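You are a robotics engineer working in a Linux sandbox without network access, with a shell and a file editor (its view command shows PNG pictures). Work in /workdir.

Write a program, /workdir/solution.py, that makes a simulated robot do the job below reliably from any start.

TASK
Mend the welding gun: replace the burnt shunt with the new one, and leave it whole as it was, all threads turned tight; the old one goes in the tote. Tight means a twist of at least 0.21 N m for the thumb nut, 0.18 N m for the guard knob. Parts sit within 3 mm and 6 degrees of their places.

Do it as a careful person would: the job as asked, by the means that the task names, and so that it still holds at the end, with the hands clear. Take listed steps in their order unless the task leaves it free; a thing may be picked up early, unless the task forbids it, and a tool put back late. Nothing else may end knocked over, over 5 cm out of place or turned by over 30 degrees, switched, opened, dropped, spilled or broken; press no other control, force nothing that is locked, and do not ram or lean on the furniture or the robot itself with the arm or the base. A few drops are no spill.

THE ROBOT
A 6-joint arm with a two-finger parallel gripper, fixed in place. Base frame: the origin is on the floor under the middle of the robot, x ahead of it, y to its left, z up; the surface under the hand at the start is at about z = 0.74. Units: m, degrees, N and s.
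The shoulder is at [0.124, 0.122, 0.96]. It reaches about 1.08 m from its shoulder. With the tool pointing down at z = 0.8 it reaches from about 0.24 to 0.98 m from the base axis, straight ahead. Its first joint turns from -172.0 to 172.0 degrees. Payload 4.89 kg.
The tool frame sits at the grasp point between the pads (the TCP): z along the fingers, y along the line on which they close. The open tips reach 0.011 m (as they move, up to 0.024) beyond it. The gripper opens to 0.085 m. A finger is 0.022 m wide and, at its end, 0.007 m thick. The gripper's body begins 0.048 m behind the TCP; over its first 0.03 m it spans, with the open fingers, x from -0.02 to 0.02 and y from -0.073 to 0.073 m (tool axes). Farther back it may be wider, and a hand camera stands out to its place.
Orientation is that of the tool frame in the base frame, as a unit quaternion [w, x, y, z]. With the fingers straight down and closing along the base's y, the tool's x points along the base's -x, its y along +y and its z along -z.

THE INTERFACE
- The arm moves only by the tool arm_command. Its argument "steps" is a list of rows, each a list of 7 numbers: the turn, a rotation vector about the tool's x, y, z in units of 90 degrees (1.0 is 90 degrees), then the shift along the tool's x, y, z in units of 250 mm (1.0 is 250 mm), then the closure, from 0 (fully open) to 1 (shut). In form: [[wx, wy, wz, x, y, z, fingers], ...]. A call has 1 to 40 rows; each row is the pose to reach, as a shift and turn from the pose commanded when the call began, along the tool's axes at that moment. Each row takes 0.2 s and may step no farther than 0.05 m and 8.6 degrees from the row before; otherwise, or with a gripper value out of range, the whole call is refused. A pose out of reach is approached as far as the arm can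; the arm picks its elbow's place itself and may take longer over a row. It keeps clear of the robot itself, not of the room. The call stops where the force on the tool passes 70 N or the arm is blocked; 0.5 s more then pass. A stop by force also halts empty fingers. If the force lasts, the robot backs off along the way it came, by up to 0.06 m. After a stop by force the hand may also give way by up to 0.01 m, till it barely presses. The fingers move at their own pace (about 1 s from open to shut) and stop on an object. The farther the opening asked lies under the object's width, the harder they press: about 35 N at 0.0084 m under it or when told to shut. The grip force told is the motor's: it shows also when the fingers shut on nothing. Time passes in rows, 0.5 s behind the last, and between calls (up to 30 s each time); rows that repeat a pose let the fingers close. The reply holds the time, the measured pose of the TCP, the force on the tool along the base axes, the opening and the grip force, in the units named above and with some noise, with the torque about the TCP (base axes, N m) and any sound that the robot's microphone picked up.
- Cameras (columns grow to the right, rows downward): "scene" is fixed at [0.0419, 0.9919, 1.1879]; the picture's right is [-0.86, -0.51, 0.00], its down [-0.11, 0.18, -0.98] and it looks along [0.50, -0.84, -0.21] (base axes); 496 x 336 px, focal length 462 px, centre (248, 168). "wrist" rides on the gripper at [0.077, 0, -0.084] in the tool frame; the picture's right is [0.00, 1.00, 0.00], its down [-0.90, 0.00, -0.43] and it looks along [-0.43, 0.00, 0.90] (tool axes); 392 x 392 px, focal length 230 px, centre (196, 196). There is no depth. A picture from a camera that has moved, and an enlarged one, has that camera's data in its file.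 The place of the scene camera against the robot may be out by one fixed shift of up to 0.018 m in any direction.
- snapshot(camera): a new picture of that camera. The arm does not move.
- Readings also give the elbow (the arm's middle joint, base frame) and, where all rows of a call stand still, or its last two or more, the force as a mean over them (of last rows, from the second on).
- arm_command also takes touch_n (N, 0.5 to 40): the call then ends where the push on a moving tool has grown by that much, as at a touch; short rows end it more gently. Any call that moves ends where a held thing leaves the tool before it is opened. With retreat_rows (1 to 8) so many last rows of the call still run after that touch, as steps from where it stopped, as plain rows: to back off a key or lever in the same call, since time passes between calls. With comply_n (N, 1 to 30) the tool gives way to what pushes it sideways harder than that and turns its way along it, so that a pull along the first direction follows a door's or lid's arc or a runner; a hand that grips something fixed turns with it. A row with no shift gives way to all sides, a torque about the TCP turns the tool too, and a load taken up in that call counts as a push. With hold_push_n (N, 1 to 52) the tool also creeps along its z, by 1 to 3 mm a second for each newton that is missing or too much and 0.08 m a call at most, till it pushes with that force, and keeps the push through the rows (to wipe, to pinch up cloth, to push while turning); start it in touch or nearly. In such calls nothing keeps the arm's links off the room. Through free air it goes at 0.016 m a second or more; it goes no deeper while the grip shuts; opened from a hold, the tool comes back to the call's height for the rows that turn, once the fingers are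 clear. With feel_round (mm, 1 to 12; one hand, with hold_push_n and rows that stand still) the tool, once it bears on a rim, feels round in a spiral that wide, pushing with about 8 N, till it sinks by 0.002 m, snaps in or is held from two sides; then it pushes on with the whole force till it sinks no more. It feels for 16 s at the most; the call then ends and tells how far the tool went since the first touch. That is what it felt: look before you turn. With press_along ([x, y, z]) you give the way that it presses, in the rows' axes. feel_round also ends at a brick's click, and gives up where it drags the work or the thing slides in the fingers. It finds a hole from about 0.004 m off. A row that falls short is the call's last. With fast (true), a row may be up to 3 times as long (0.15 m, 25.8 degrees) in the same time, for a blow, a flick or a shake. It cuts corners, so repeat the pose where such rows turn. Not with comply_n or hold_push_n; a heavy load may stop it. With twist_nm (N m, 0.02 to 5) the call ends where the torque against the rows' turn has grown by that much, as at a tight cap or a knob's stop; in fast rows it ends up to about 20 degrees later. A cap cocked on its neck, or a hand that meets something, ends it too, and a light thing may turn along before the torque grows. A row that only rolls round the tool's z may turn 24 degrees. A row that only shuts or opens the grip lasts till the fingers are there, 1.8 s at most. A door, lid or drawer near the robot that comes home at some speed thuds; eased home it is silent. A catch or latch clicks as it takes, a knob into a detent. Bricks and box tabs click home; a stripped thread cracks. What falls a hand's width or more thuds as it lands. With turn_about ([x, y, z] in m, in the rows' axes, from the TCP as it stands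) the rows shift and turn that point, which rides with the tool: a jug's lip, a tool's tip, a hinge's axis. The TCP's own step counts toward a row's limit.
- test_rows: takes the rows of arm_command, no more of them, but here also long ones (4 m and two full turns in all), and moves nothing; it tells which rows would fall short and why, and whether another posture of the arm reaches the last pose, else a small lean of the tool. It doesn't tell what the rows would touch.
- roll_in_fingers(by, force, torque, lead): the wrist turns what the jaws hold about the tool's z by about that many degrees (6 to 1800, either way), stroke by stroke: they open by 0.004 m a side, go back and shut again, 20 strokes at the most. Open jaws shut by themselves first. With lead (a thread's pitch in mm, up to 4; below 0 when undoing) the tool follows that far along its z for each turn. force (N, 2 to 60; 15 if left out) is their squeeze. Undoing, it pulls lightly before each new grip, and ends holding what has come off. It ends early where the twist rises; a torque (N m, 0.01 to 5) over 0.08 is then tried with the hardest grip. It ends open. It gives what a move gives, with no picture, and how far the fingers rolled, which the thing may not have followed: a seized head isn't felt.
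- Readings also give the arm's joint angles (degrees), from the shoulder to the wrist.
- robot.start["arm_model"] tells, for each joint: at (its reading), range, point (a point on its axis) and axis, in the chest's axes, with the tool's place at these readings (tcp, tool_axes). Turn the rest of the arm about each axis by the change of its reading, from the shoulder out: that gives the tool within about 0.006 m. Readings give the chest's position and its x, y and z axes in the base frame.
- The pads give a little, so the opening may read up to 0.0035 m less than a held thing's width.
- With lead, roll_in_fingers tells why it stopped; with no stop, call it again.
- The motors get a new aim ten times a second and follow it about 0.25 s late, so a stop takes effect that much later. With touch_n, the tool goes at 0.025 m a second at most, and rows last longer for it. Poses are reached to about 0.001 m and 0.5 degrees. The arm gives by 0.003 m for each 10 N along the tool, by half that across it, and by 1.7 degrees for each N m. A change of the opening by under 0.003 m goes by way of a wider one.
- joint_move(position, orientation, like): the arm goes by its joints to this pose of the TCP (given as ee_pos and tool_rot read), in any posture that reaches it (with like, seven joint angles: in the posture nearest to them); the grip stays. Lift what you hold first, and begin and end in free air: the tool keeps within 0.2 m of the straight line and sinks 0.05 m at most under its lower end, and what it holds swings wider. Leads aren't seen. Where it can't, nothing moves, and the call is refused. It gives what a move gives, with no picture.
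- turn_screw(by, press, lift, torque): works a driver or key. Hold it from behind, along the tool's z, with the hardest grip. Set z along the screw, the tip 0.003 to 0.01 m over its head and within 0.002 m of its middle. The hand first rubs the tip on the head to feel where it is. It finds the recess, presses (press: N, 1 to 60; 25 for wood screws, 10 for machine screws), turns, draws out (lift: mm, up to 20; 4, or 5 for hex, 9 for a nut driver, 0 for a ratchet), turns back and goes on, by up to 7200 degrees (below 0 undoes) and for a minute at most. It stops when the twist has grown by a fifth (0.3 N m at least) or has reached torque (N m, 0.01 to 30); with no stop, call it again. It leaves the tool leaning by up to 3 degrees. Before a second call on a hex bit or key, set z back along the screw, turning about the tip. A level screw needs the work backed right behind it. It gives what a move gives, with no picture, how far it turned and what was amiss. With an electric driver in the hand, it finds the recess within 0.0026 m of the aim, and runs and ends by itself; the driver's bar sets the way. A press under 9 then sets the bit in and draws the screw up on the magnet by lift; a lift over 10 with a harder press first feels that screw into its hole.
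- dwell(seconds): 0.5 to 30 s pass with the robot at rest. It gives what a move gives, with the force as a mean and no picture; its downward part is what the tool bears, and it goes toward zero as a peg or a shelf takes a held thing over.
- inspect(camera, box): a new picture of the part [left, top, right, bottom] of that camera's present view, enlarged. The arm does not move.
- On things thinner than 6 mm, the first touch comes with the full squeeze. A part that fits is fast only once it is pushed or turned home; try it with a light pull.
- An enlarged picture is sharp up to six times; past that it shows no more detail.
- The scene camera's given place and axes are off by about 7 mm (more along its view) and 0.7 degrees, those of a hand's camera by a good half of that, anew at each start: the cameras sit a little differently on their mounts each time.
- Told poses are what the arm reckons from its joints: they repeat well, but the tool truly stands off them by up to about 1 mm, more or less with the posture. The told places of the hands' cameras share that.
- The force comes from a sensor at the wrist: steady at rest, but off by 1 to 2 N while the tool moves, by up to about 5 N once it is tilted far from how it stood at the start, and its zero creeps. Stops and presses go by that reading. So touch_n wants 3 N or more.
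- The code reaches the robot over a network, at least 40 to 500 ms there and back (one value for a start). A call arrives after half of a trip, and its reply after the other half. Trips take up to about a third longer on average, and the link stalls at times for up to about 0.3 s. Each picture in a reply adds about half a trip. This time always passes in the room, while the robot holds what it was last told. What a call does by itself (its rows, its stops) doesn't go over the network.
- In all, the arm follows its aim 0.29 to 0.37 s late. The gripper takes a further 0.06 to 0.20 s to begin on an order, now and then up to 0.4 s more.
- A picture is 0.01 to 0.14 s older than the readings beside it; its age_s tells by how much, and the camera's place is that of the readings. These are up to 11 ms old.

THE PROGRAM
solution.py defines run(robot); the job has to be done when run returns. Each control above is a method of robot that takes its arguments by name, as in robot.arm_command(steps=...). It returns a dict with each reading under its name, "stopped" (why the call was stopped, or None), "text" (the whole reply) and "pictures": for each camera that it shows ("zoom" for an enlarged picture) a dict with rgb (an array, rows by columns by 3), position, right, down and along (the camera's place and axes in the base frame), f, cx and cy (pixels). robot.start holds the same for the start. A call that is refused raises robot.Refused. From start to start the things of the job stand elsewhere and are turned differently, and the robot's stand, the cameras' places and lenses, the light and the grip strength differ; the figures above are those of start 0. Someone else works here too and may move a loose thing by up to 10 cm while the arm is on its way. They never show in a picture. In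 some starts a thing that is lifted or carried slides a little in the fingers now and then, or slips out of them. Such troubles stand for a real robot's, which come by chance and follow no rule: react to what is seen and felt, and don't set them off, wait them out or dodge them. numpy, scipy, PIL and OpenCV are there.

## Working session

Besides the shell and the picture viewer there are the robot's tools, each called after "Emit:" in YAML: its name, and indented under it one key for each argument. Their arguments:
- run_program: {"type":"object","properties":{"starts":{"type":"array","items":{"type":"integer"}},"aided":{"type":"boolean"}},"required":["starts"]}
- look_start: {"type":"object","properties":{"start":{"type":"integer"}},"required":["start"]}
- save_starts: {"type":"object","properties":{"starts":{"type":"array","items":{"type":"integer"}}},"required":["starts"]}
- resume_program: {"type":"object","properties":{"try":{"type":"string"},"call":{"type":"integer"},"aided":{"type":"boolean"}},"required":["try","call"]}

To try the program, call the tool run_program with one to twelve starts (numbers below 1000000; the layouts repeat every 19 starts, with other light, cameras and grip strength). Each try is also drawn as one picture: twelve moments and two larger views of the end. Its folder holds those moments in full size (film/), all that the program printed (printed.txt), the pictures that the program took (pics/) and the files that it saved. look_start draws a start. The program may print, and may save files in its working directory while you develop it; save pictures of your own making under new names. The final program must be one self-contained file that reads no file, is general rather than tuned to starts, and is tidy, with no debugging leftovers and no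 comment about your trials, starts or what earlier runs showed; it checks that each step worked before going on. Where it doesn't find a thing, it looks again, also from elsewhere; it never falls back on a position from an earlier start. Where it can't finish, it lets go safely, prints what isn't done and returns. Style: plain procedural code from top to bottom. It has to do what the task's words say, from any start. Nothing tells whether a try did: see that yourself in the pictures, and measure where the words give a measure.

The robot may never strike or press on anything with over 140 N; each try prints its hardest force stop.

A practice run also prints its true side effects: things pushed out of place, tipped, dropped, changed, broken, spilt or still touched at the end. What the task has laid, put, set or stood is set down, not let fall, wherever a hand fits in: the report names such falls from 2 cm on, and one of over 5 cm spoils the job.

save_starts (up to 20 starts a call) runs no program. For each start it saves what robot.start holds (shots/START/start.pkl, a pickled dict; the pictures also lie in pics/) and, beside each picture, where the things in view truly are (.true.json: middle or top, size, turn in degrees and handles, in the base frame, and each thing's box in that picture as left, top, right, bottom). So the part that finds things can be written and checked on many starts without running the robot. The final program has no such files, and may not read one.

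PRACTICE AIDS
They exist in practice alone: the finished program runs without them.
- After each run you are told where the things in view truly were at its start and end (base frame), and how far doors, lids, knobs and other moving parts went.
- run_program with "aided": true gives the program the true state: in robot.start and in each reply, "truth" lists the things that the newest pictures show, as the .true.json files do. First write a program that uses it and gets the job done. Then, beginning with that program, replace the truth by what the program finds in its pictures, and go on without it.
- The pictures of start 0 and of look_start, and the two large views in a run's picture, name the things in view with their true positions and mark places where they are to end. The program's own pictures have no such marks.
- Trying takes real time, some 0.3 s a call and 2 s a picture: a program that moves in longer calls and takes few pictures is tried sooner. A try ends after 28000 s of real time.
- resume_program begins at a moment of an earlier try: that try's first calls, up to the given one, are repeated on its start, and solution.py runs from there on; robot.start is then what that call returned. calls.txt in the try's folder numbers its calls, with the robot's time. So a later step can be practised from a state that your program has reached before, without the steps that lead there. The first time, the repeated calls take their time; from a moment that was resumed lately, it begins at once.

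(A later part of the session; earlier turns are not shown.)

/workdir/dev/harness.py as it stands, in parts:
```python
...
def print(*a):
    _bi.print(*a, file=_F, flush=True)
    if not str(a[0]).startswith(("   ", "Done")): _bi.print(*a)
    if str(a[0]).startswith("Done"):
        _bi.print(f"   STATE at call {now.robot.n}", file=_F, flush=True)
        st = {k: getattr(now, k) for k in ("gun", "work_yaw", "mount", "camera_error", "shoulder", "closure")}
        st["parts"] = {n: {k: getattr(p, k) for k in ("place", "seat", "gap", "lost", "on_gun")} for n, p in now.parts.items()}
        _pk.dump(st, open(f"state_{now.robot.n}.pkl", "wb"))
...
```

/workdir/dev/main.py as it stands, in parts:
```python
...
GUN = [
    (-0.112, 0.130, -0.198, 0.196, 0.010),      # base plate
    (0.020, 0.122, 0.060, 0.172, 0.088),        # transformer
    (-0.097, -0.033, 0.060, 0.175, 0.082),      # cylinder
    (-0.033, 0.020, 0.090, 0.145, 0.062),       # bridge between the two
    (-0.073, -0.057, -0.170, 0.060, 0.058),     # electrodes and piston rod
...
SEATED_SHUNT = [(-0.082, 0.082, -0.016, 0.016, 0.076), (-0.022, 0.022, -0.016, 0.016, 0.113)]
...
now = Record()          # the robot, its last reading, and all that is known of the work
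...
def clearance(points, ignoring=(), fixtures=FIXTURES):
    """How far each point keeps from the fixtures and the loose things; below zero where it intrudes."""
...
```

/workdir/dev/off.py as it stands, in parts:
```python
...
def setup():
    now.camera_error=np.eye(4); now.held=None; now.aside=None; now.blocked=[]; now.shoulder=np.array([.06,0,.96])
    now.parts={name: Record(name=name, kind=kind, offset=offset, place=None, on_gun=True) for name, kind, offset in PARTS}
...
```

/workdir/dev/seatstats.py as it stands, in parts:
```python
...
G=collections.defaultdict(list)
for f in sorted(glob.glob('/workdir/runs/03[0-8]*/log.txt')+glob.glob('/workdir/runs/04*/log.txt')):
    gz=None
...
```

View /tmp/m.png

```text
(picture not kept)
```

```bash
cd /workdir; for k in 1 2 4; do n=$(grep -n "Trying again: the burnt shunt slipped" runs/041_start116/log.txt | sed -n ${k}p | cut -d: -f1); sed -n "$((n-12)),$((n))p" runs/041_start116/log.txt | cut -c1-200; echo; done; for k in 1 2; do n=$(grep -n "Trying again: the hand met" runs/041_start105/log.txt | sed -n ${k}p | cut -d: -f1); sed -n "$((n-7)),$((n))p" runs/041_start105/log.txt | cut -c1-220; echo; done
```

```text
   #521 t1109 arm_3  p[0.8362, 0.1163, 1.089] h-135.1 tl0.3 j7 -46.2 F[0.56, -0.69, -0.03] Tz0.01 o0.06 
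   #523 t1113 arm_15  p[0.467, 0.4668, 1.0898] h135.0 tl0.3 j7 81.5 F[0.46, -0.69, -0.01] Tz0.02 o0.06 
   #524 t1122 arm_40 {'touch_n': 8} p[0.4673, 0.4668, 0.9038] h135.0 tl0.3 j7 81.4 F[0.98, -0.58, 0.1] Tz0.03 o0.06 
   #525 t1124 arm_6 {'touch_n': 8} p[0.4672, 0.4663, 0.8847] h135.0 tl0.3 j7 81.4 F[1.03, -0.66, 0.29] Tz0.01 o0.06 
   @86 burnt shunt OK r0.012 free=False score0.74 sup0.71 vis1.00 merit1.44 next0.00 at[0.4674, 0.4663, 0.8093] h-135.1 tl0.0 err([0.4, -0.7, -0.7], -0.1, 0)
   #527 t1125 arm_3  p[0.4671, 0.4664, 0.8847] h135.0 tl0.4 j7 81.5 F[0.77, -0.8, 0.04] Tz0.01 o0.06 
   #528 t1131 arm_22 {'touch_n': 4} p[0.468, 0.4665, 0.8463] h135.0 tl0.3 j7 81.4 F[1.03, -0.85, 0.51] Tz0.03 o0.06 
   #529 t1133 arm_1  p[0.4679, 0.4665, 0.8463] h135.0 tl0.3 j7 81.4 F[0.74, -1.07, 1.06] Tz0.03 o0.0439 
   #530 t1136 arm_19 {'touch_n': 15} p[0.4679, 0.4666, 0.8728] h135.0 tl0.4 j7 81.4 F[0.4, -0.8, 2.9] Tz0.01 o0.0191 stopped in row 14: TOUCH
   #531 t1138 arm_4  p[0.4675, 0.4657, 0.8755] h135.0 tl0.1 j7 81.4 F[-3.01, -4.67, 10.23] Tz0.05 o0.0 
   #532 t1140 arm_1  p[0.4679, 0.4658, 0.8755] h135.0 tl0.1 j7 81.3 F[0.55, -1.12, 0.24] Tz0.01 o0.0596 
   #533 t1141 arm_3  p[0.4679, 0.4659, 0.8747] h135.0 tl0.1 j7 81.3 F[0.81, -0.89, 0.2] Tz0.02 o0.0596 
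Trying again: the burnt shunt slipped out of the fingers.

   #566 t1196 arm_8  p[0.8352, 0.116, 1.0907] h-135.1 tl0.1 j7 -46.2 F[0.94, -0.96, -0.07] Tz0.03 o0.0596 
   #567 t1197 arm_3  p[0.8352, 0.1161, 1.0885] h-135.1 tl0.0 j7 -46.2 F[0.81, -0.57, -0.01] Tz0.02 o0.0596 
   #569 t1201 arm_15  p[0.4643, 0.4642, 1.0888] h135.4 tl0.3 j7 81.0 F[0.9, -0.55, -0.11] Tz0.02 o0.0596 
   #570 t1210 arm_40 {'touch_n': 8} p[0.4657, 0.4654, 0.9003] h135.0 tl0.3 j7 81.5 F[0.68, -0.69, 0.22] Tz0.02 o0.0596 
   #571 t1211 arm_4 {'touch_n': 8} p[0.4659, 0.4659, 0.8911] h135.0 tl0.3 j7 81.4 F[0.57, -0.79, 0.37] Tz0.02 o0.0596 
   @96 burnt shunt OK r0.012 free=False score0.68 sup0.46 vis1.00 merit1.13 next0.00 at[0.4676, 0.4702, 0.8153] h-135.1 tl0.0 err([0.6, 2.2, 5.3], -0.1, 0)
   #573 t1213 arm_3  p[0.467, 0.4699, 0.89] h135.0 tl0.5 j7 81.9 F[0.75, -0.93, 0.06] Tz0.01 o0.0596 
   #574 t1218 arm_21 {'touch_n': 4} p[0.4679, 0.4707, 0.8525] h135.0 tl0.3 j7 81.8 F[0.82, -0.95, 0.48] Tz0.02 o0.0596 
   #575 t1220 arm_1  p[0.4662, 0.4689, 0.8533] h135.0 tl0.4 j7 81.6 F[-3.11, -5.12, 3.24] Tz0.07 o0.0428 
   #576 t1225 arm_19 {'touch_n': 15} p[0.4662, 0.469, 0.8811] h134.8 tl0.9 j7 81.7 F[-3.93, -5.05, -6.16] Tz-0.02 o0.0373 
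   #577 t1227 arm_1  p[0.4657, 0.4689, 0.8811] h134.8 tl0.9 j7 81.8 F[-0.33, -1.94, -1.13] Tz0.02 o0.06 
   #578 t1228 arm_3  p[0.4682, 0.47, 0.8874] h134.8 tl0.2 j7 81.7 F[0.76, -0.83, -0.34] Tz0.01 o0.06 
Trying again: the burnt shunt slipped out of the fingers.

   @120 burnt shunt OK r0.012 free=False score0.64 sup0.47 vis0.94 merit1.14 next0.00 at[0.471, 0.467, 0.8166] h40.7 tl0.0 err([6.0, 2.0, 6.6], -3.3, 8)
   #687 t1434 arm_3  p[0.4689, 0.4711, 0.9135] h137.7 tl0.3 j7 78.9 F[0.53, -0.76, -0.04] Tz0.02 o0.0607 
   #688 t1439 arm_22  p[0.4702, 0.4679, 0.9134] h-65.2 tl0.3 j7 -78.5 F[0.99, -0.51, 0.28] Tz0.01 o0.0607 
   #689 t1441 arm_5  p[0.4711, 0.4668, 0.9133] h-49.1 tl0.3 j7 -94.7 F[0.87, -0.46, 0.11] Tz0.02 o0.0607 
   #690 t1443 arm_7 {'touch_n': 8} p[0.471, 0.4669, 0.892] h-49.0 tl0.2 j7 -94.8 F[1.01, -0.42, 0.53] Tz0.03 o0.0607 
   @121 burnt shunt NONE r0.012 free=False score0.61 sup0.42 vis0.95 merit1.07 next0.00 at[0.468, 0.4709, 0.8166] h47.7 tl0.0 err([3.0, 5.9, 6.6], 3.7, 8)
   #692 t1444 arm_3  p[0.4711, 0.467, 0.8919] h-49.1 tl0.3 j7 -94.6 F[1.0, -0.33, 0.37] Tz0.02 o0.0607 
   #693 t1450 arm_22 {'touch_n': 4} p[0.471, 0.4676, 0.8536] h-49.6 tl0.1 j7 -94.2 F[0.95, -0.24, 0.69] Tz0.03 o0.0607 
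   #694 t1452 arm_1  p[0.469, 0.4659, 0.8546] h-48.4 tl0.7 j7 -95.4 F[-4.7, -5.16, 4.02] Tz0.68 o0.0428 
   #695 t1456 arm_19 {'touch_n': 15} p[0.4659, 0.466, 0.8805] h-49.1 tl1.9 j7 -94.7 F[-8.88, -2.96, -9.16] Tz0.26 o0.032 
   #696 t1458 arm_1  p[0.4658, 0.4661, 0.8809] h-49.0 tl1.5 j7 -94.6 F[0.61, -0.7, -0.18] Tz0.01 o0.0605 
   #697 t1460 arm_3  p[0.4704, 0.4667, 0.8881] h-49.5 tl0.1 j7 -94.2 F[0.71, -0.62, -0.2] Tz0.02 o0.0605 
Trying again: the burnt shunt slipped out of the fingers.

   #590 t1298 arm_3  p[0.7142, -0.2844, 0.8159] h69.0 tl0.1 j7 76.8 F[0.03, 0.82, 0.71] Tz0.03 o0.0605 
   #591 t1303 arm_22 {'touch_n': 4} p[0.7148, -0.2843, 0.7772] h69.0 tl0.1 j7 76.8 F[-0.04, -0.18, 0.31] Tz0.02 o0.0605 
   #592 t1305 arm_1  p[0.7147, -0.2843, 0.7773] h69.1 tl0.2 j7 76.8 F[-0.42, 0.25, 0.89] Tz0.01 o0.0439 
   #593 t1307 arm_6  p[0.7147, -0.2838, 0.9264] h69.1 tl0.1 j7 76.8 F[-0.22, 0.61, -3.53] Tz0.01 o0.0439 
   #594 t1310 arm_10  p[0.5019, -0.5035, 0.9269] h44.9 tl0.3 j7 74.8 F[-0.35, 0.26, -3.54] Tz0.02 o0.0428 
   #595 t1312 arm_10 {'touch_n': 8} p[0.5029, -0.5032, 0.8948] h44.9 tl0.2 j7 74.9 F[0.5, 0.8, -3.6] Tz0.01 o0.0428 stopped in row 9: TOUCH
   #596 t1314 arm_4  p[0.503, -0.5032, 0.8951] h44.9 tl0.2 j7 74.9 F[0.13, 0.06, -3.68] Tz0.01 o0.0428 
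Trying again: the hand met something on its way.

   #621 t1379 arm_1  p[0.2842, -0.6498, 0.7768] h44.7 tl0.2 j7 53.1 F[-0.03, 0.33, 1.19] Tz0.04 o0.0439 
   #622 t1381 arm_6  p[0.2846, -0.651, 0.9274] h44.7 tl0.1 j7 53.1 F[-0.19, 0.68, -3.35] Tz0.01 o0.0439 
   #623 t1382 arm_3  p[0.2844, -0.6495, 0.928] h44.7 tl0.1 j7 53.1 F[-0.29, 0.13, -4.12] Tz0.01 o0.0439 
   #624 t1388 arm_22  p[0.4737, -0.5216, 0.9282] h-158.4 tl0.6 j7 -85.0 F[-0.04, -0.07, -3.18] Tz0.01 o0.0424 
   #625 t1390 arm_6  p[0.5025, -0.5034, 0.9277] h-134.8 tl0.1 j7 -105.4 F[-0.17, 0.28, -3.59] Tz0.0 o0.0424 
   #626 t1392 arm_10 {'touch_n': 8} p[0.5026, -0.5026, 0.8934] h-134.8 tl0.4 j7 -105.2 F[0.4, 0.7, -3.2] Tz0.02 o0.0424 stopped in row 9: TOUCH
   #627 t1394 arm_4  p[0.5027, -0.5028, 0.8938] h-134.8 tl0.4 j7 -105.2 F[0.16, 0.65, -3.29] Tz0.02 o0.0424 
Trying again: the hand met something on its way.
```

```bash
cd /workdir/dev; cat > examstats.py <<'EOF'
import glob,re,collections,numpy as np
from off import *
setup(); now.gun=np.eye(4); now.parts={}
R=collections.defaultdict(list)
for f in sorted(glob.glob('/workdir/runs/038*/log.txt')+glob.glob('/workdir/runs/04*/log.txt')):
    seq=[];count=-1;true=[];pts=[]
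    for l in open(f):
        m=re.match(r'\s+POINTS (.*?) (\[.*\]) TRUE (.*)',l)
        if m: count+=1; pts=eval(m[2]); true+=eval(m[3]); continue
        m=re.match(r'\s+EXAM (.*?) @(\d+) (\S+) (\(.*\)) from (.*)',l)
        if m:
            p=eval(m[5]); seq.append((m[1],count,pts.index(p) if p in pts else 9,float(m[3]),eval(m[4]),m[2])); continue
        m=re.match(r'\s+LOCATE (.*?) (None|\(.*?\)) TRUE (.*) t',l)
        if m:
            true+=eval(m[3])
            for n,c,r,mer,(p,a),i in seq:
                t=[t for t in true if norm(np.subtract(p,t[0]))<0.012]
                cl=min(p[2],float(clearance(np.array([p]),(),GUN+SEATED_SHUNT+[(-.088,.088,-.028,.028,.121)]*(n=='knob'))[0])) if 0 else min(p[2],min(max(x0-p[0],p[0]-x1,y0-p[1],p[1]-y1,p[2]-top) for x0,x1,y0,y1,top in GUN+SEATED_SHUNT+[(-.088,.088,-.028,.028,.121)]*(n=='knob')))
                R[n.split()[-1]].append((bool(t),c,r,mer,round(cl,3),f.split('/')[-2][1:].replace('_start','s')+'@'+i,a[0],t[0][2] if t else None))
            seq=[];count=-1;true=[]
for k,v in R.items():
    T=sorted([x for x in v if x[0] and x[3]>0],key=lambda x:x[3]); F=sorted([x for x in v if not x[0]],key=lambda x:-x[3])
    print(k,len(T),len(F)); print(' true low'); [print('   ',x[1:]) for x in T[:22 if k=='knob' else 7]]
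    print(' false high'); [print('   ',x[1:]) for x in F[:16 if k=='knob' else 5]]
    print(' false high, first sighting'); [print('   ',x[1:]) for x in [x for x in F if x[1]==0][:10 if k=='knob' else 4]]
EOF
python examstats.py
```

```text
washer 75 2
 true low
    (0, 0, 1.0, 0.006, '40s91@87', 88.0, 90)
    (0, 0, 1.02, 0.006, '40s91@98', 88.0, 90)
    (0, 0, 1.03, 0.008, '40s58@141', 90.0, 90)
    (0, 0, 1.08, -0.006, '40s74@145', 0.0, 0)
    (0, 0, 1.08, 0.001, '40s91@36', 0.0, 1)
    (0, 9, 1.08, 0.005, '40s91@51', 0.0, 1)
    (0, 0, 1.09, 0.003, '40s70@196', 25.0, 25)
 false high
    (0, 0, 0.78, 0.018, '40s70@161', 63.0, None)
    (0, 0, 0.78, -0.007, '40s91@48', 83.0, None)
 false high, first sighting
    (0, 0, 0.78, 0.018, '40s70@161', 63.0, None)
    (0, 0, 0.78, -0.007, '40s91@48', 83.0, None)
nut 96 80
 true low
    (0, 0, 0.49, 0.003, '41s103@54', 0.0, 180)
    (0, 0, 0.5, 0.003, '41s103@148', 0.0, 180)
    (0, 0, 0.58, 0.006, '40s65@43', 90.0, 90)
    (0, 0, 0.59, 0.006, '40s65@125', 90.0, 90)
    (0, 0, 0.77, 0.009, '40s91@161', 180.0, 180)
    (0, 0, 0.77, 0.009, '40s91@172', 179.0, 180)
    (0, 9, 0.86, 0.011, '41s114@168', 42.0, 42)
 false high
    (0, 9, 0.52, 0.001, '41s103@72', 61.0, None)
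    (0, 9, 0.52, 0.001, '41s103@163', 68.0, None)
    (0, 9, 0.52, 0.002, '41s103@166', 61.0, None)
    (0, 2, 0.51, 0.008, '41s103@154', 104.0, None)
    (0, 9, 0.5, 0.003, '41s103@69', 62.0, None)
 false high, first sighting
    (0, 9, 0.52, 0.001, '41s103@72', 61.0, None)
    (0, 9, 0.52, 0.001, '41s103@163', 68.0, None)
    (0, 9, 0.52, 0.002, '41s103@166', 61.0, None)
    (0, 2, 0.51, 0.008, '41s103@154', 104.0, None)
knob 42 166
 true low
    (0, 0, 0.44, 0.013, '41s100@56', 91.0, 90)
    (0, 0, 0.44, 0.013, '41s100@99', 91.0, 90)
    (0, 0, 0.46, 0.015, '41s100@16', 93.0, 90)
    (0, 0, 0.51, 0.017, '38s42@16', 92.0, 90)
    (0, 9, 0.51, 0.01, '41s110@147', 25.0, 180)
    (0, 0, 0.52, 0.016, '38s42@110', 84.0, 90)
    (0, 0, 0.52, 0.01, '41s110@33', 28.0, 180)
    (0, 9, 0.53, 0.012, '41s110@87', 176.0, 180)
    (1, 0, 0.53, 0.012, '41s110@151', 175.0, 180)
    (0, 9, 0.54, 0.012, '41s110@119', 76.0, 90)
    (0, 9, 0.55, 0.01, '38s44@52', 38.0, 0)
    (0, 0, 0.58, 0.016, '41s110@16', 78.0, 90)
    (0, 0, 0.59, 0.01, '38s53@105', 61.0, 47)
    (1, 0, 0.6, 0.011, '38s44@55', 0.0, 0)
    (0, 9, 0.6, 0.013, '38s44@111', 22.0, 0)
    (0, 0, 0.61, 0.01, '38s44@49', 41.0, 0)
    (0, 0, 0.61, 0.01, '38s53@16', 61.0, 47)
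    (0, 9, 0.61, 0.01, '41s110@75', 26.0, 180)
    (0, 9, 0.62, 0.012, '38s43@60', 0.0, 0)
    (0, 0, 0.62, 0.01, '38s53@64', 61.0, 47)
    (0, 0, 0.71, 0.016, '38s39@27', 90.0, 90)
    (0, 9, 0.72, 0.016, '38s44@38', 85.0, 90)
 false high
    (3, 0, 0.62, 0.006, '41s100@45', 60.0, None)
    (3, 0, 0.61, 0.006, '41s100@88', 60.0, None)
    (3, 0, 0.6, 0.007, '41s100@283', 59.0, None)
    (3, 0, 0.59, 0.007, '41s100@177', 59.0, None)
    (2, 2, 0.54, 0.005, '41s100@127', 67.0, None)
    (1, 0, 0.52, -0.003, '41s100@25', 99.0, None)
    (1, 0, 0.52, -0.004, '41s100@65', 99.0, None)
    (2, 2, 0.52, 0.005, '41s110@161', 94.0, None)
    (1, 0, 0.51, -0.004, '41s100@111', 99.0, None)
    (0, 1, 0.51, 0.007, '41s110@37', 100.0, None)
    (0, 0, 0.5, 0.01, '38s38@16', 81.0, None)
    (1, 0, 0.5, -0.004, '41s100@200', 99.0, None)
    (1, 0, 0.49, -0.005, '41s100@154', 98.0, None)
    (1, 0, 0.49, -0.004, '41s100@260', 99.0, None)
    (0, 9, 0.48, 0.008, '41s110@22', 95.0, None)
    (3, 1, 0.47, -0.003, '41s100@226', 103.0, None)
 false high, first sighting
    (0, 1, 0.51, 0.007, '41s110@37', 100.0, None)
    (0, 0, 0.5, 0.01, '38s38@16', 81.0, None)
    (0, 9, 0.48, 0.008, '41s110@22', 95.0, None)
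    (0, 0, 0.46, 0.001, '41s100@142', 74.0, None)
    (0, 9, 0.45, 0.007, '38s38@19', 116.0, None)
    (0, 2, 0.44, 0.008, '41s100@148', 84.0, None)
    (0, 0, 0.44, 0.004, '41s100@188', 79.0, None)
    (0, 9, 0.44, 0.022, '41s100@197', 31.0, None)
    (0, 9, 0.42, 0.021, '41s100@62', 38.0, None)
    (0, 9, 0.42, 0.022, '41s100@108', 16.0, None)
```

```bash
cd /workdir/dev; ls; wc -l main.py; cat build.sh; cat ed.py; sed -n 1,420p main.py
```

```text
base.py
build.sh
cal2.py
df.py
drop_lib.py
drops.py
ds.py
e1.py
e2.py
e3.py
e4.py
ed.py
ex1.py
ex10.py
ex11.py
ex2.py
ex3.py
ex4.py
ex5.py
ex6.py
ex7.py
ex8.py
ex9.py
examstats.py
exp1.py
exp2.py
exp3.py
exp4.py
expA.py
expB.py
expC.py
geo.py
harness.py
l1.py
l2.py
l3.py
l4.py
l5.py
l6.py
l7.py
l8.py
lay.py
lint.py
lm.py
main.py
main_v1.py
main_v2.py
main_v3.py
main_v4.py
main_v5.py
main_v6.py
main_v7_10of10.py
main_v8_pre.py
margins.py
meas.py
meas2.py
mkexp.py
mkset.py
mont.py
nutr.py
off.py
parktest.py
parktest2.py
rank.py
refit.py
replay.py
resume.py
seatstats.py
show.py
stats.py
stress.py
t1.py
t2.py
t3.py
t4.py
t5.py
t6.py
t7.py
t_edge.py
t_fk.py
t_plan.py
t_round.py
verify.py
1593 main.py
#!/bin/sh
cd /workdir/dev
if [ "$1" = final ]; then cp main.py ../solution.py; else cat main.py harness.py > ../solution.py; fi
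python -m py_compile ../solution.py && rm -rf ../__pycache__
class Ed:
    def __init__(self, path='main.py'):
        self.path = path; self.s = open(path).read()
    def rep(self, old, new):
        assert self.s.count(old) == 1, (self.s.count(old), old)
        self.s = self.s.replace(old, new)
    def func(self, name, new):
        import re
        m = re.search(r'^def ' + name + r'\(.*?(?=^\S|\Z)', self.s, re.S | re.M) if False else None
        i = self.s.index('\ndef ' + name + '(') + 1
        j = self.s.find('\n\n\n', i)
        j = len(self.s) if j < 0 else j + 1
        self.s = self.s[:i] + new.lstrip('\n') + (self.s[j:] if new.strip() else self.s[j + 2:])
    def save(self):
        open(self.path, 'w').write(self.s)
"""Mend the welding gun: take it apart, swap the shunt, and put it together again.

Poses are 4 x 4 matrices in the base frame. A part's frame is at the middle of its underside, x along
its length. The gun's frame is on the bench under the guard's middle, x toward the leaflet.
"""
from itertools import product
from types import SimpleNamespace as Record

import cv2
import numpy as np
from numpy.linalg import inv, norm
from scipy.ndimage import map_coordinates, maximum_filter1d
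from scipy.optimize import differential_evolution, least_squares
from scipy.spatial.transform import Rotation

BENCH_Z = 0.74          # rough height of the bench; the true one is felt
FULL_OPENING = 0.085
FINGER_REACH = 0.0242   # of the shut fingertips beyond the TCP
CARRY_HEIGHT = 0.15     # above the bench; clears the knob and the guard's posts
REACH = 1.02            # from the shoulder, beyond which nothing on the bench can be picked up
FACET = 36              # degrees between the flats of a nut or washer
SWING = 150             # degrees that the wrist rolls to either side on a thread
TRIES = 12
PATIENCE = 1800         # seconds after which a step is not begun anew

# Obstacles in the gun's frame: x from, x to, y from, y to, top.
GUN = [
    (-0.112, 0.130, -0.198, 0.196, 0.010),      # base plate
    (0.020, 0.122, 0.060, 0.172, 0.088),        # transformer
    (-0.097, -0.033, 0.060, 0.175, 0.082),      # cylinder
    (-0.033, 0.020, 0.090, 0.145, 0.062),       # bridge between the two
    (-0.073, -0.057, -0.170, 0.060, 0.058),     # electrodes and piston rod
    (-0.078, 0.120, -0.195, -0.170, 0.070),     # curved arm with its hoses
    (0.060, 0.120, -0.170, -0.140, 0.070),
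    (0.093, 0.120, -0.140, 0.060, 0.078),
    (-0.087, -0.043, -0.021, 0.021, 0.070),     # terminal blocks
    (0.043, 0.087, -0.021, 0.060, 0.070),
    (-0.071, -0.059, -0.006, 0.006, 0.098),     # studs
    (0.059, 0.071, -0.006, 0.006, 0.098),
    (-0.008, 0.008, -0.060, -0.044, 0.135),     # the guard's posts
    (-0.008, 0.008, 0.044, 0.060, 0.135),
]
LEAFLET = [(0.16, 0.6, -0.3, 0.3, 0.09), (0.2, 0.6, -0.3, 0.3, 0.27)]       # with room all round; it leans back
FIXTURES = GUN + LEAFLET
SEATED_SHUNT = [(-0.082, 0.082, -0.016, 0.016, 0.076), (-0.022, 0.022, -0.016, 0.016, 0.113)]
ROBOT_BODY = (-0.23, 0.23, -0.23, 0.23, 0.9)    # likewise, in the base frame
CRAMPED = (0.28, 0.5)                           # half axes of the oval round the shoulder where the arm is hemmed in
LANE = (-0.17, 0.0)                             # the bench next to the front stud
SHELF_Z = 0.088                                 # the transformer's flat top, next to the rear stud
SHELF = {"rear nut": (0.068, 0.146, SHELF_Z), "rear washer": (0.068, 0.086, SHELF_Z)}

now = Record()          # the robot, its last reading, and all that is known of the work


class Setback(Exception):
    """A step did not work out."""


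# ---------------------------------------------------------------- geometry

def pose(x=0.0, y=0.0, z=0.0, yaw=0.0):
    return nudge([x, y, z, 0.0, 0.0, np.radians(yaw)])


def nudge(values):
    """The pose for a shift and a rotation vector."""
    result = np.eye(4)
    result[:3, 3] = values[:3]
    result[:3, :3] = Rotation.from_rotvec(values[3:6]).as_matrix()
    return result


def turned(about_x=0.0, about_y=0.0):
    return nudge([0, 0, 0, *np.radians([about_x, about_y, 0])])


def pointing_down(x, y, z, yaw):
    return pose(x, y, z, yaw) @ np.diag([1.0, -1.0, -1.0, 1.0])


def raised(frame, height):
    return pose(z=height) @ frame


def apply(frame, points):
    return np.asarray(points) @ frame[:3, :3].T + frame[:3, 3]


def heading(frame):
    return np.degrees(np.arctan2(frame[1, 0], frame[0, 0]))


def tilt(frame):
    return np.degrees(np.arccos(min(1.0, abs(frame[2, 2]))))


def apart(a, b):
    return norm(a[:2, 3] - b[:2, 3])


def wrap(angle, period=360):
    return (angle + period / 2) % period - period / 2


def unit(vectors):
    return vectors / np.maximum(norm(vectors, axis=-1, keepdims=True), 1e-12)


def lattice(xs, ys, zs):
    return np.stack(np.meshgrid(xs, ys, zs), -1).reshape(-1, 3)


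def first(places):
    return next((place for place in places if place is not None), None)


# ---------------------------------------------------------------- the parts

def circle(x, y, radius, count):
    """Edge points as rows of x, y, outward normal x, y, and the height of the wall below."""
    angles = np.linspace(0, 2 * np.pi, count, endpoint=False)
    cos, sin = np.cos(angles), np.sin(angles)
    return np.column_stack([x + radius * cos, y + radius * sin, cos, sin, 0 * cos])


def sides(start, end, wall, count):
    """Edge points of a straight side (the part lies to its left) and of its three mirror images."""
    along = unit(np.subtract(end, start))
    rows = np.array([[*point, along[1], -along[0], wall] for point in np.linspace(start, end, count)])
    return np.vstack([rows * [sx, sy, sx, sy, 1] for sx in (1, -1) for sy in (1, -1)])


def patches(frame, size):
    """Bits of a box's surface, as rows of a point and the normal there times half the bit's area."""
    rows = []
    for axis in range(3):
        ticks = [(np.arange(count) + 0.5) / count - 0.5 for count in np.ceil(np.divide(size, 0.015))]
        ticks[axis] = (-0.5, 0.5)
        points = apply(frame, lattice(*ticks) * size)
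        rows += [[*point, *frame[:3, axis] * np.prod(size) / size[axis] / len(points)] for point in points]
    return rows


def bent_strip(bends, width, thickness):
    """The surface of a strip along a line of x and z, and along that line's mirror image."""
    line = [(-x, z) for x, z in bends] + bends[::-1]
    return np.vstack([patches(pose((x0 + x1) / 2, 0, (z0 + z1) / 2)
                              @ turned(about_y=np.degrees(np.arctan2(z0 - z1, x1 - x0))),
                              (np.hypot(x1 - x0, z1 - z0), width, thickness))
                      for (x0, z0), (x1, z1) in zip(line, line[1:])])


def drum_met(rows, points, steps):
    """The number, from 1, of the first drum met (or 0) in stepping from each point toward an eye.

    The eye is far off toward x; the result has a row for each of its elevations, from -90 to 90 degrees by 3.
    """
    sights = np.array([turned(about_y=-elevation)[:3, 0] for elevation in range(-90, 91, 3)])
    x, y, z = np.moveaxis(points[:, None] + steps[:, None] * sights[:, None, None], -1, 0)
    met = sum(number * ((np.hypot(x, y) < radius - 1e-4) & (z > bottom + 1e-4) & (z < top - 1e-4))
              for number, (radius, bottom, top) in enumerate(rows, 1))
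    return np.take_along_axis(met, np.argmax(met > 0, -1)[..., None], -1)[..., 0]


def drums(rows, rings, shades):
    """The body of a round part, from rows of radius, bottom and top; the first is the one to grip.

    rings: radius and height of the holes and other circles on its faces; shades: whether the air and each drum
    show the part's tint (1) or not (-1).
    Its looks are short lines (middle and span) along its rims and sides, and colour probes on either side of them.
    """
    rims = [(radius, z) for radius, *ends in rows for z in ends]
    lines = np.array([[x, y, z, -2 * np.pi * y / int(1500 * radius), 2 * np.pi * x / int(1500 * radius), 0]
                      for radius, z in rims + rings for x, y in circle(0, 0, radius, int(1500 * radius))[:, :2]]
                     + [[0, y, z, 0, 0, (top - bottom) / 3] for radius, bottom, top in rows
                        for y in (radius, -radius) for z in np.linspace(bottom, top, 7)[1::2]])
    probes = np.array([[x, y, z] for radius, bottom, top in rows for grown in (-0.003, 0.003)
                       for x, y in circle(0, 0, radius + grown, 12)[:, :2]
                       for z in (bottom - 0.7 * grown, top + 0.7 * grown)])
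    shade = np.array(shades)[drum_met(rows, probes, np.arange(0.04, -0.04, -0.0005))]
    radius, bottom, top = rows[0]
    across = [((0, 0, (bottom + top) / 2), pose(yaw=yaw)[:3, 0], 2 * radius) for yaw in range(0, 180, 15)]
    return {"lines": lines, "in_sight": drum_met(rows, lines[:, :3], np.arange(0.0005, 0.04, 0.0005)) == 0,
            "probes": probes, "shares": shade / (shade[:, None] == shade[..., None]).sum(-1),
            "skin": np.array([(x, y, z) for size, z in rims for x, y in circle(0, 0, size, 12)[:, :2]]),
            "handles": [*across, ((0, 0, top / 2), (0, 0, 1), top)]}


def is_warm(rgb):
    return rgb[..., 0] > 1.1 * rgb[..., 2]


def is_yellow(rgb):
    return is_warm(rgb) & (rgb[..., 1] > 0.72 * rgb[..., 0]) & (rgb[..., 1] > 1.15 * rgb[..., 2])


def is_yellow_or_glaring(rgb):
    return is_yellow(rgb) | (rgb[..., :2].min(-1) > 245)


def is_red(rgb):
    return is_warm(rgb) & (rgb[..., 0] > 1.25 * rgb[..., 1])


def is_copper(rgb):
    return is_warm(rgb) & (rgb[..., 0] > 110)


def is_brass(rgb):
    return (rgb[..., 0] > 0.97 * rgb[..., 2]) & (rgb[..., 0] > 110)


def is_brass_or_shaded(rgb):
    return (rgb[..., :2].min(-1) > 0.97 * rgb[..., 2]) & (rgb[..., 1] > 0.7 * rgb[..., 0])


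def is_steel(rgb):
    return rgb[..., 2] > 1.03 * rgb[..., 0]


def is_grey(rgb):
    return (np.ptp(rgb, axis=-1) < 0.2 * rgb.max(-1) + 8) & (rgb.max(-1) < 170)


def is_black_or_shiny(rgb):
    return (np.ptp(rgb, axis=-1) < np.minimum(0.2 * rgb.max(-1) + 8, 30)) & (rgb.max(-1) < 210)


def is_dark(rgb):
    return rgb.max(-1) < 120


def is_sooty(rgb):
    return is_dark(rgb) & is_warm(rgb) & (rgb[..., 0] < 3 * rgb[..., 2]) | (rgb.max(-1) < 40)


def make_kind(size, top, edges, face, colour, grasp=(0, 0, 0), width=0.0, turns=(0,), **more):
    """Describe one kind of part.

    top: height of the edges; face: points on the face that has the colour; grasp: the TCP's x, height and yaw;
    width: the opening when gripped; turns: the yaws in which the part serves equally well.
    For when it lies askew: skin: its surface; tint: its colour from any side; likeness: the merit of a fit
    that surely shows it; handles: middle, closing line and width of each way to grip it.
    """
    is_round = len(turns) > 2
    usual = {"pitch": 0.0, "grain": 100, "shut_to": 0.0, "flats": FULL_OPENING, "tint": colour, "weight": 0.0,
             "likeness": 0.42, "two_faced": False, "cells": (0.0004, 0.001) if is_round else (0.002, 0.002)}
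    return Record(size=np.array(size), top=top, edges=np.vstack(edges), face=face[:, :2], colour=colour,
                  hold=inv(pointing_down(grasp[0], 0, *grasp[1:])), width=width, turns=turns, is_round=is_round,
                  **{**usual, **more})


# pin: how far the stud stands above the seated part's underside; thread: the travel while it is engaged.
ANY_TURN = range(0, 360, 15)
KNOB = make_kind((0.035, 0.035, 0.023), 0.023, [circle(0, 0, 0.012, 72)], circle(0, 0, 0.0095, 32), is_grey,
                 (0, 0.028, 0), 0.033, ANY_TURN, pin=0.0115, pitch=0.001, thread=0.006, torque=0.38, grain=5,
                 tint=is_black_or_shiny, likeness=0.6,
                 **drums([(0.015, 0.009, 0.023), (0.008, 0.0, 0.009)], [(0.0033, 0.0), (0.012, 0.023)], (-1, 1, -1)))
NUT = make_kind((0.030, 0.030, 0.018), 0.018, [circle(0, 0, 0.0149, 72), circle(0, 0, 0.0041, 36)],
                circle(0, 0, 0.010, 16), is_brass, (0, 0.0265, 0), 0.0295, ANY_TURN,
                pin=0.012, pitch=0.00125, thread=0.0083, torque=0.42, flats=0.0293,
                tint=is_brass_or_shaded, likeness=0.76,
                **drums([(0.0147, 0.006, 0.018), (0.008, 0.0, 0.006)], [(0.0041, 0.0), (0.0041, 0.018)], (-1, 1, 1)))
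WASHER = make_kind((0.031, 0.031, 0.010), 0.010, [circle(0, 0, 0.0155, 72), circle(0, 0, 0.0045, 36)],
                   circle(0, 0, 0.010, 16), is_steel, (0, 0.025, 0), 0.031, ANY_TURN, pin=0.022,
                   flats=0.0301, shut_to=0.024, likeness=0.95, two_faced=True,
                   **drums([(0.0155, 0.0, 0.010)], [(0.0045, 0.0), (0.0045, 0.010)], (0, 1)))
GUARD = make_kind((0.176, 0.132, 0.033), 0.033,
                  [sides((0.088, 0.002), (0.088, 0.026), 0.033, 6), sides((0.084, 0.028), (0.018, 0.028), 0.033, 12),
                   sides((0.014, 0.034), (0.014, 0.064), 0.002, 12), sides((0.012, 0.066), (0.001, 0.066), 0.002, 6)],
                  lattice(np.linspace(-0.08, 0.08, 9), (-0.02, 0, 0.02), 0), is_yellow_or_glaring,
                  (-0.028, 0.028, 0), 0.056, pin=0.014, weight=0.7,
                  skin=np.vstack([patches(pose(z=0.0165), (0.176, 0.056, 0.033)),
                                  *[patches(pose(0, y, 0.032), (0.028, 0.038, 0.002)) for y in (-0.047, 0.047)]]),
                  handles=[((x, 0, 0.016), (0, 1, 0), 0.056) for x in (-0.03, 0.03, -0.06, 0.06)])
SHUNT_SHAPE = ((0.164, 0.032, 0.043), 0.006,
               [sides((0.082, 0.002), (0.082, 0.014), 0.006, 6), sides((0.080, 0.016), (0.038, 0.016), 0.006, 12),
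                circle(0.065, 0, 0.0049, 20), circle(-0.065, 0, 0.0049, 20)],
               lattice((-0.076, -0.054, -0.044, 0.044, 0.054, 0.076), (-0.01, 0, 0.01), 0))
SHUNT_BODY = {"skin": bent_strip([(0.082, 0.003), (0.026, 0.003), (0.0185, 0.012), (0.0185, 0.026), (0.008, 0.039)],
                                 0.032, 0.006),
              "handles": [((0, 0, 0.024), (1, 0, 0), 0.044), ((0, 0, 0.034), (0, 1, 0), 0.032),
                          *[((x, 0, 0.003), line, width) for x in (-0.02, 0.02, -0.04, 0.04, -0.065, 0.065)
                            for line, width in [((0, 1, 0), 0.032), ((0, 0, 1), 0.006)][:1 + (abs(x) > 0.03)]]],
              "pin": 0.028, "weight": 4.4}
NEW_SHUNT = make_kind(*SHUNT_SHAPE, is_copper, (0, 0.037, 90), 0.043, (0, 180), tint=is_warm, **SHUNT_BODY)
BURNT_SHUNT = make_kind(*SHUNT_SHAPE, is_dark, (0, 0.037, 90), 0.043, (0, 180), tint=is_sooty, **SHUNT_BODY)
TOTE = make_kind((0.206, 0.106, 0.035), 0.035,
                 [sides((0.103, 0.004), (0.103, 0.050), 0.035, 10), sides((0.100, 0.053), (0.004, 0.053), 0.035, 18)],
                 lattice(np.linspace(-0.09, 0.09, 9), (-0.04, 0.04), 0), is_red)
TOTE_FLOOR = 0.004

# Name, kind, and seat in the gun's frame.
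PARTS = [
    ("knob", KNOB, (0, -0.052, 0.121)),
    ("guard", GUARD, (0, 0, 0.088)),
    ("front nut", NUT, (-0.065, 0, 0.086)),
    ("rear nut", NUT, (0.065, 0, 0.086)),
    ("front washer", WASHER, (-0.065, 0, 0.076)),
    ("rear washer", WASHER, (0.065, 0, 0.076)),
    ("burnt shunt", BURNT_SHUNT, (0, 0, 0.070)),
    ("new shunt", NEW_SHUNT, (0, 0, 0.070)),
    ("tote", TOTE, (0, 0, 0)),
]


def corners(kind):
    return lattice((-0.5, 0.5), (-0.5, 0.5), (0, 1)) * kind.size


def middle_of(kind, place):
    return apply(place, (0, 0, kind.size[2] / 2))


def level_at(kind, middle, yaw):
    """The level place of a part that has its middle here; every part looks the same after half a turn."""
    return pose(*middle, now.work_yaw + wrap(yaw - now.work_yaw, 180)) @ pose(z=-kind.size[2] / 2)


# ---------------------------------------------------------------- moving the arm

def note(reading):
    w, x, y, z = reading["tool_rot"]
    now.reading = reading
    now.tool = nudge([*reading["ee_pos"], *Rotation.from_quat([x, y, z, w]).as_rotvec()])
    return reading


def command(rows, **options):
    """Run rows of turn (degrees) and shift (m); tell whether they were stopped."""
    steps = [[*(np.divide(row[:3], 90)), *(np.divide(row[3:], 0.25)), now.closure] for row in rows]
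    stopped = note(now.robot.arm_command(steps=np.array(steps).tolist(), **options))["stopped"]
    if now.held is not None:
        if stopped:
            note(now.robot.arm_command(steps=[[0, 0, 0, 0, 0, 0, now.closure]] * 4))
        if now.reading["opening"] < now.grip - 0.004:
            part, now.held = now.held, None
            part.place, part.lost = pose(*now.tool[:2, 3], now.gun[2, 3], heading(now.tool @ now.hold)), True
            set_opening(open_width(part.kind))
            command([[0, 0, 0, 0, 0, -0.003]] * 3)
            raise Setback(f"the {part.name} slipped out of the fingers")
    return bool(stopped)


def set_opening(width):
    now.closure = float(np.clip(1 - width / FULL_OPENING, 0, 1))
    command([[0] * 6])


def wrist_axes(tool):
    """Where the wrist's last two axes meet, the direction of the link that ends there, and that of the elbow's axis."""
    middle = apply(tool, (0, 0, -0.242))
    x, y = middle[:2] - now.shoulder[:2]
    bearing = np.arctan2(y, x) - np.arcsin(0.134 / max(np.hypot(x, y), 0.2))
    across = np.array([-np.sin(bearing), np.cos(bearing), 0.0])
    return middle, unit(np.cross(tool[:3, 2], across)), across


def wrist_angle(tool):
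    """The last joint's angle with the tool at this pose."""
    x, y, _ = wrist_axes(tool)[1] @ tool[:3, :3]
    return np.degrees(np.arctan2(y, -x))


def spare_reach(tool):
    """How much farther out the tool could go; where the arm spans the leaflet, its elbow has to stay up."""
    wrist = apply(tool, (0, 0, -0.242)) - now.shoulder
    spans_leaflet = now.gun is not None and apply(inv(now.gun), now.shoulder)[0] > 0
    return np.hypot(np.sqrt((0.8 if spans_leaflet else 0.815) ** 2 - wrist[2] ** 2) + 0.1, 0.127) - norm(wrist[:2])


def leaning(tool):
    """Far out, an upright hand leans about its closing line, by as little as leaves some reach to spare."""
    if spare_reach(tool) > 0.015 or tilt(tool) > 10:
        return tool
    return max((tool @ turned(about_y=angle) for angle in range(-30, 31, 3)),
               key=lambda option: min(spare_reach(option), 0.015) - 0.0005 * tilt(option))


def within_reach(tool):
    return pose(*unit(tool[:2, 3] - now.shoulder[:2]) * min(0.0, spare_reach(tool))) @ tool


def elbow_room(point):
    """Below 1 in the cramped zone round the robot's own body."""
    return norm((point[:2] - now.shoulder[:2]) / CRAMPED)


def uncramped(tool):
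    return pose(*(tool[:2, 3] - now.shoulder[:2]) * max(0.0, 1 / elbow_room(tool[:3, 3]) - 1)) @ tool


def move(goal, step=0.04, pivot=(0, 0, 0), **options):
    """Take the pivot straight to its place at the goal, rolling the way that the wrist's range allows."""
    for _ in range(5):
        start = now.tool
        roll_by = wrap(heading(goal) - heading(start))
        roll_by += 360 * round((now.reading["joint angles"][6] - roll_by - wrist_angle(goal)) / 360)
        lean = Rotation.from_matrix((pose(yaw=-roll_by) @ goal @ inv(start))[:3, :3]).as_rotvec()
        origin, shift = apply(start, pivot), apply(goal, pivot) - apply(start, pivot)
        count = 1 + int(max(norm(shift) / step, (abs(roll_by) + np.degrees(norm(lean))) / 8))
        limit = 20 if abs(roll_by) > 160 else 38
        rows = []
        for share in np.arange(1, min(count, limit) + 1) / count:
            between = pose(yaw=share * roll_by) @ nudge([0, 0, 0, *(share * lean)]) @ start
            between[:3, 3] = origin + share * shift - between[:3, :3] @ pivot
            relative = inv(start) @ between
            rows.append([*Rotation.from_matrix(relative[:3, :3]).as_rotvec(degrees=True), *relative[:3, 3]])
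        if command(rows + rows[-1:] * 2, **options):
            return True
        if count <= limit:
            break
    return False


def go(goal, **options):
    """A move that should meet nothing."""
    if move(within_reach(goal), **options):
        now.blocked.append(now.tool)
        raise Setback("the hand met something on its way")
```

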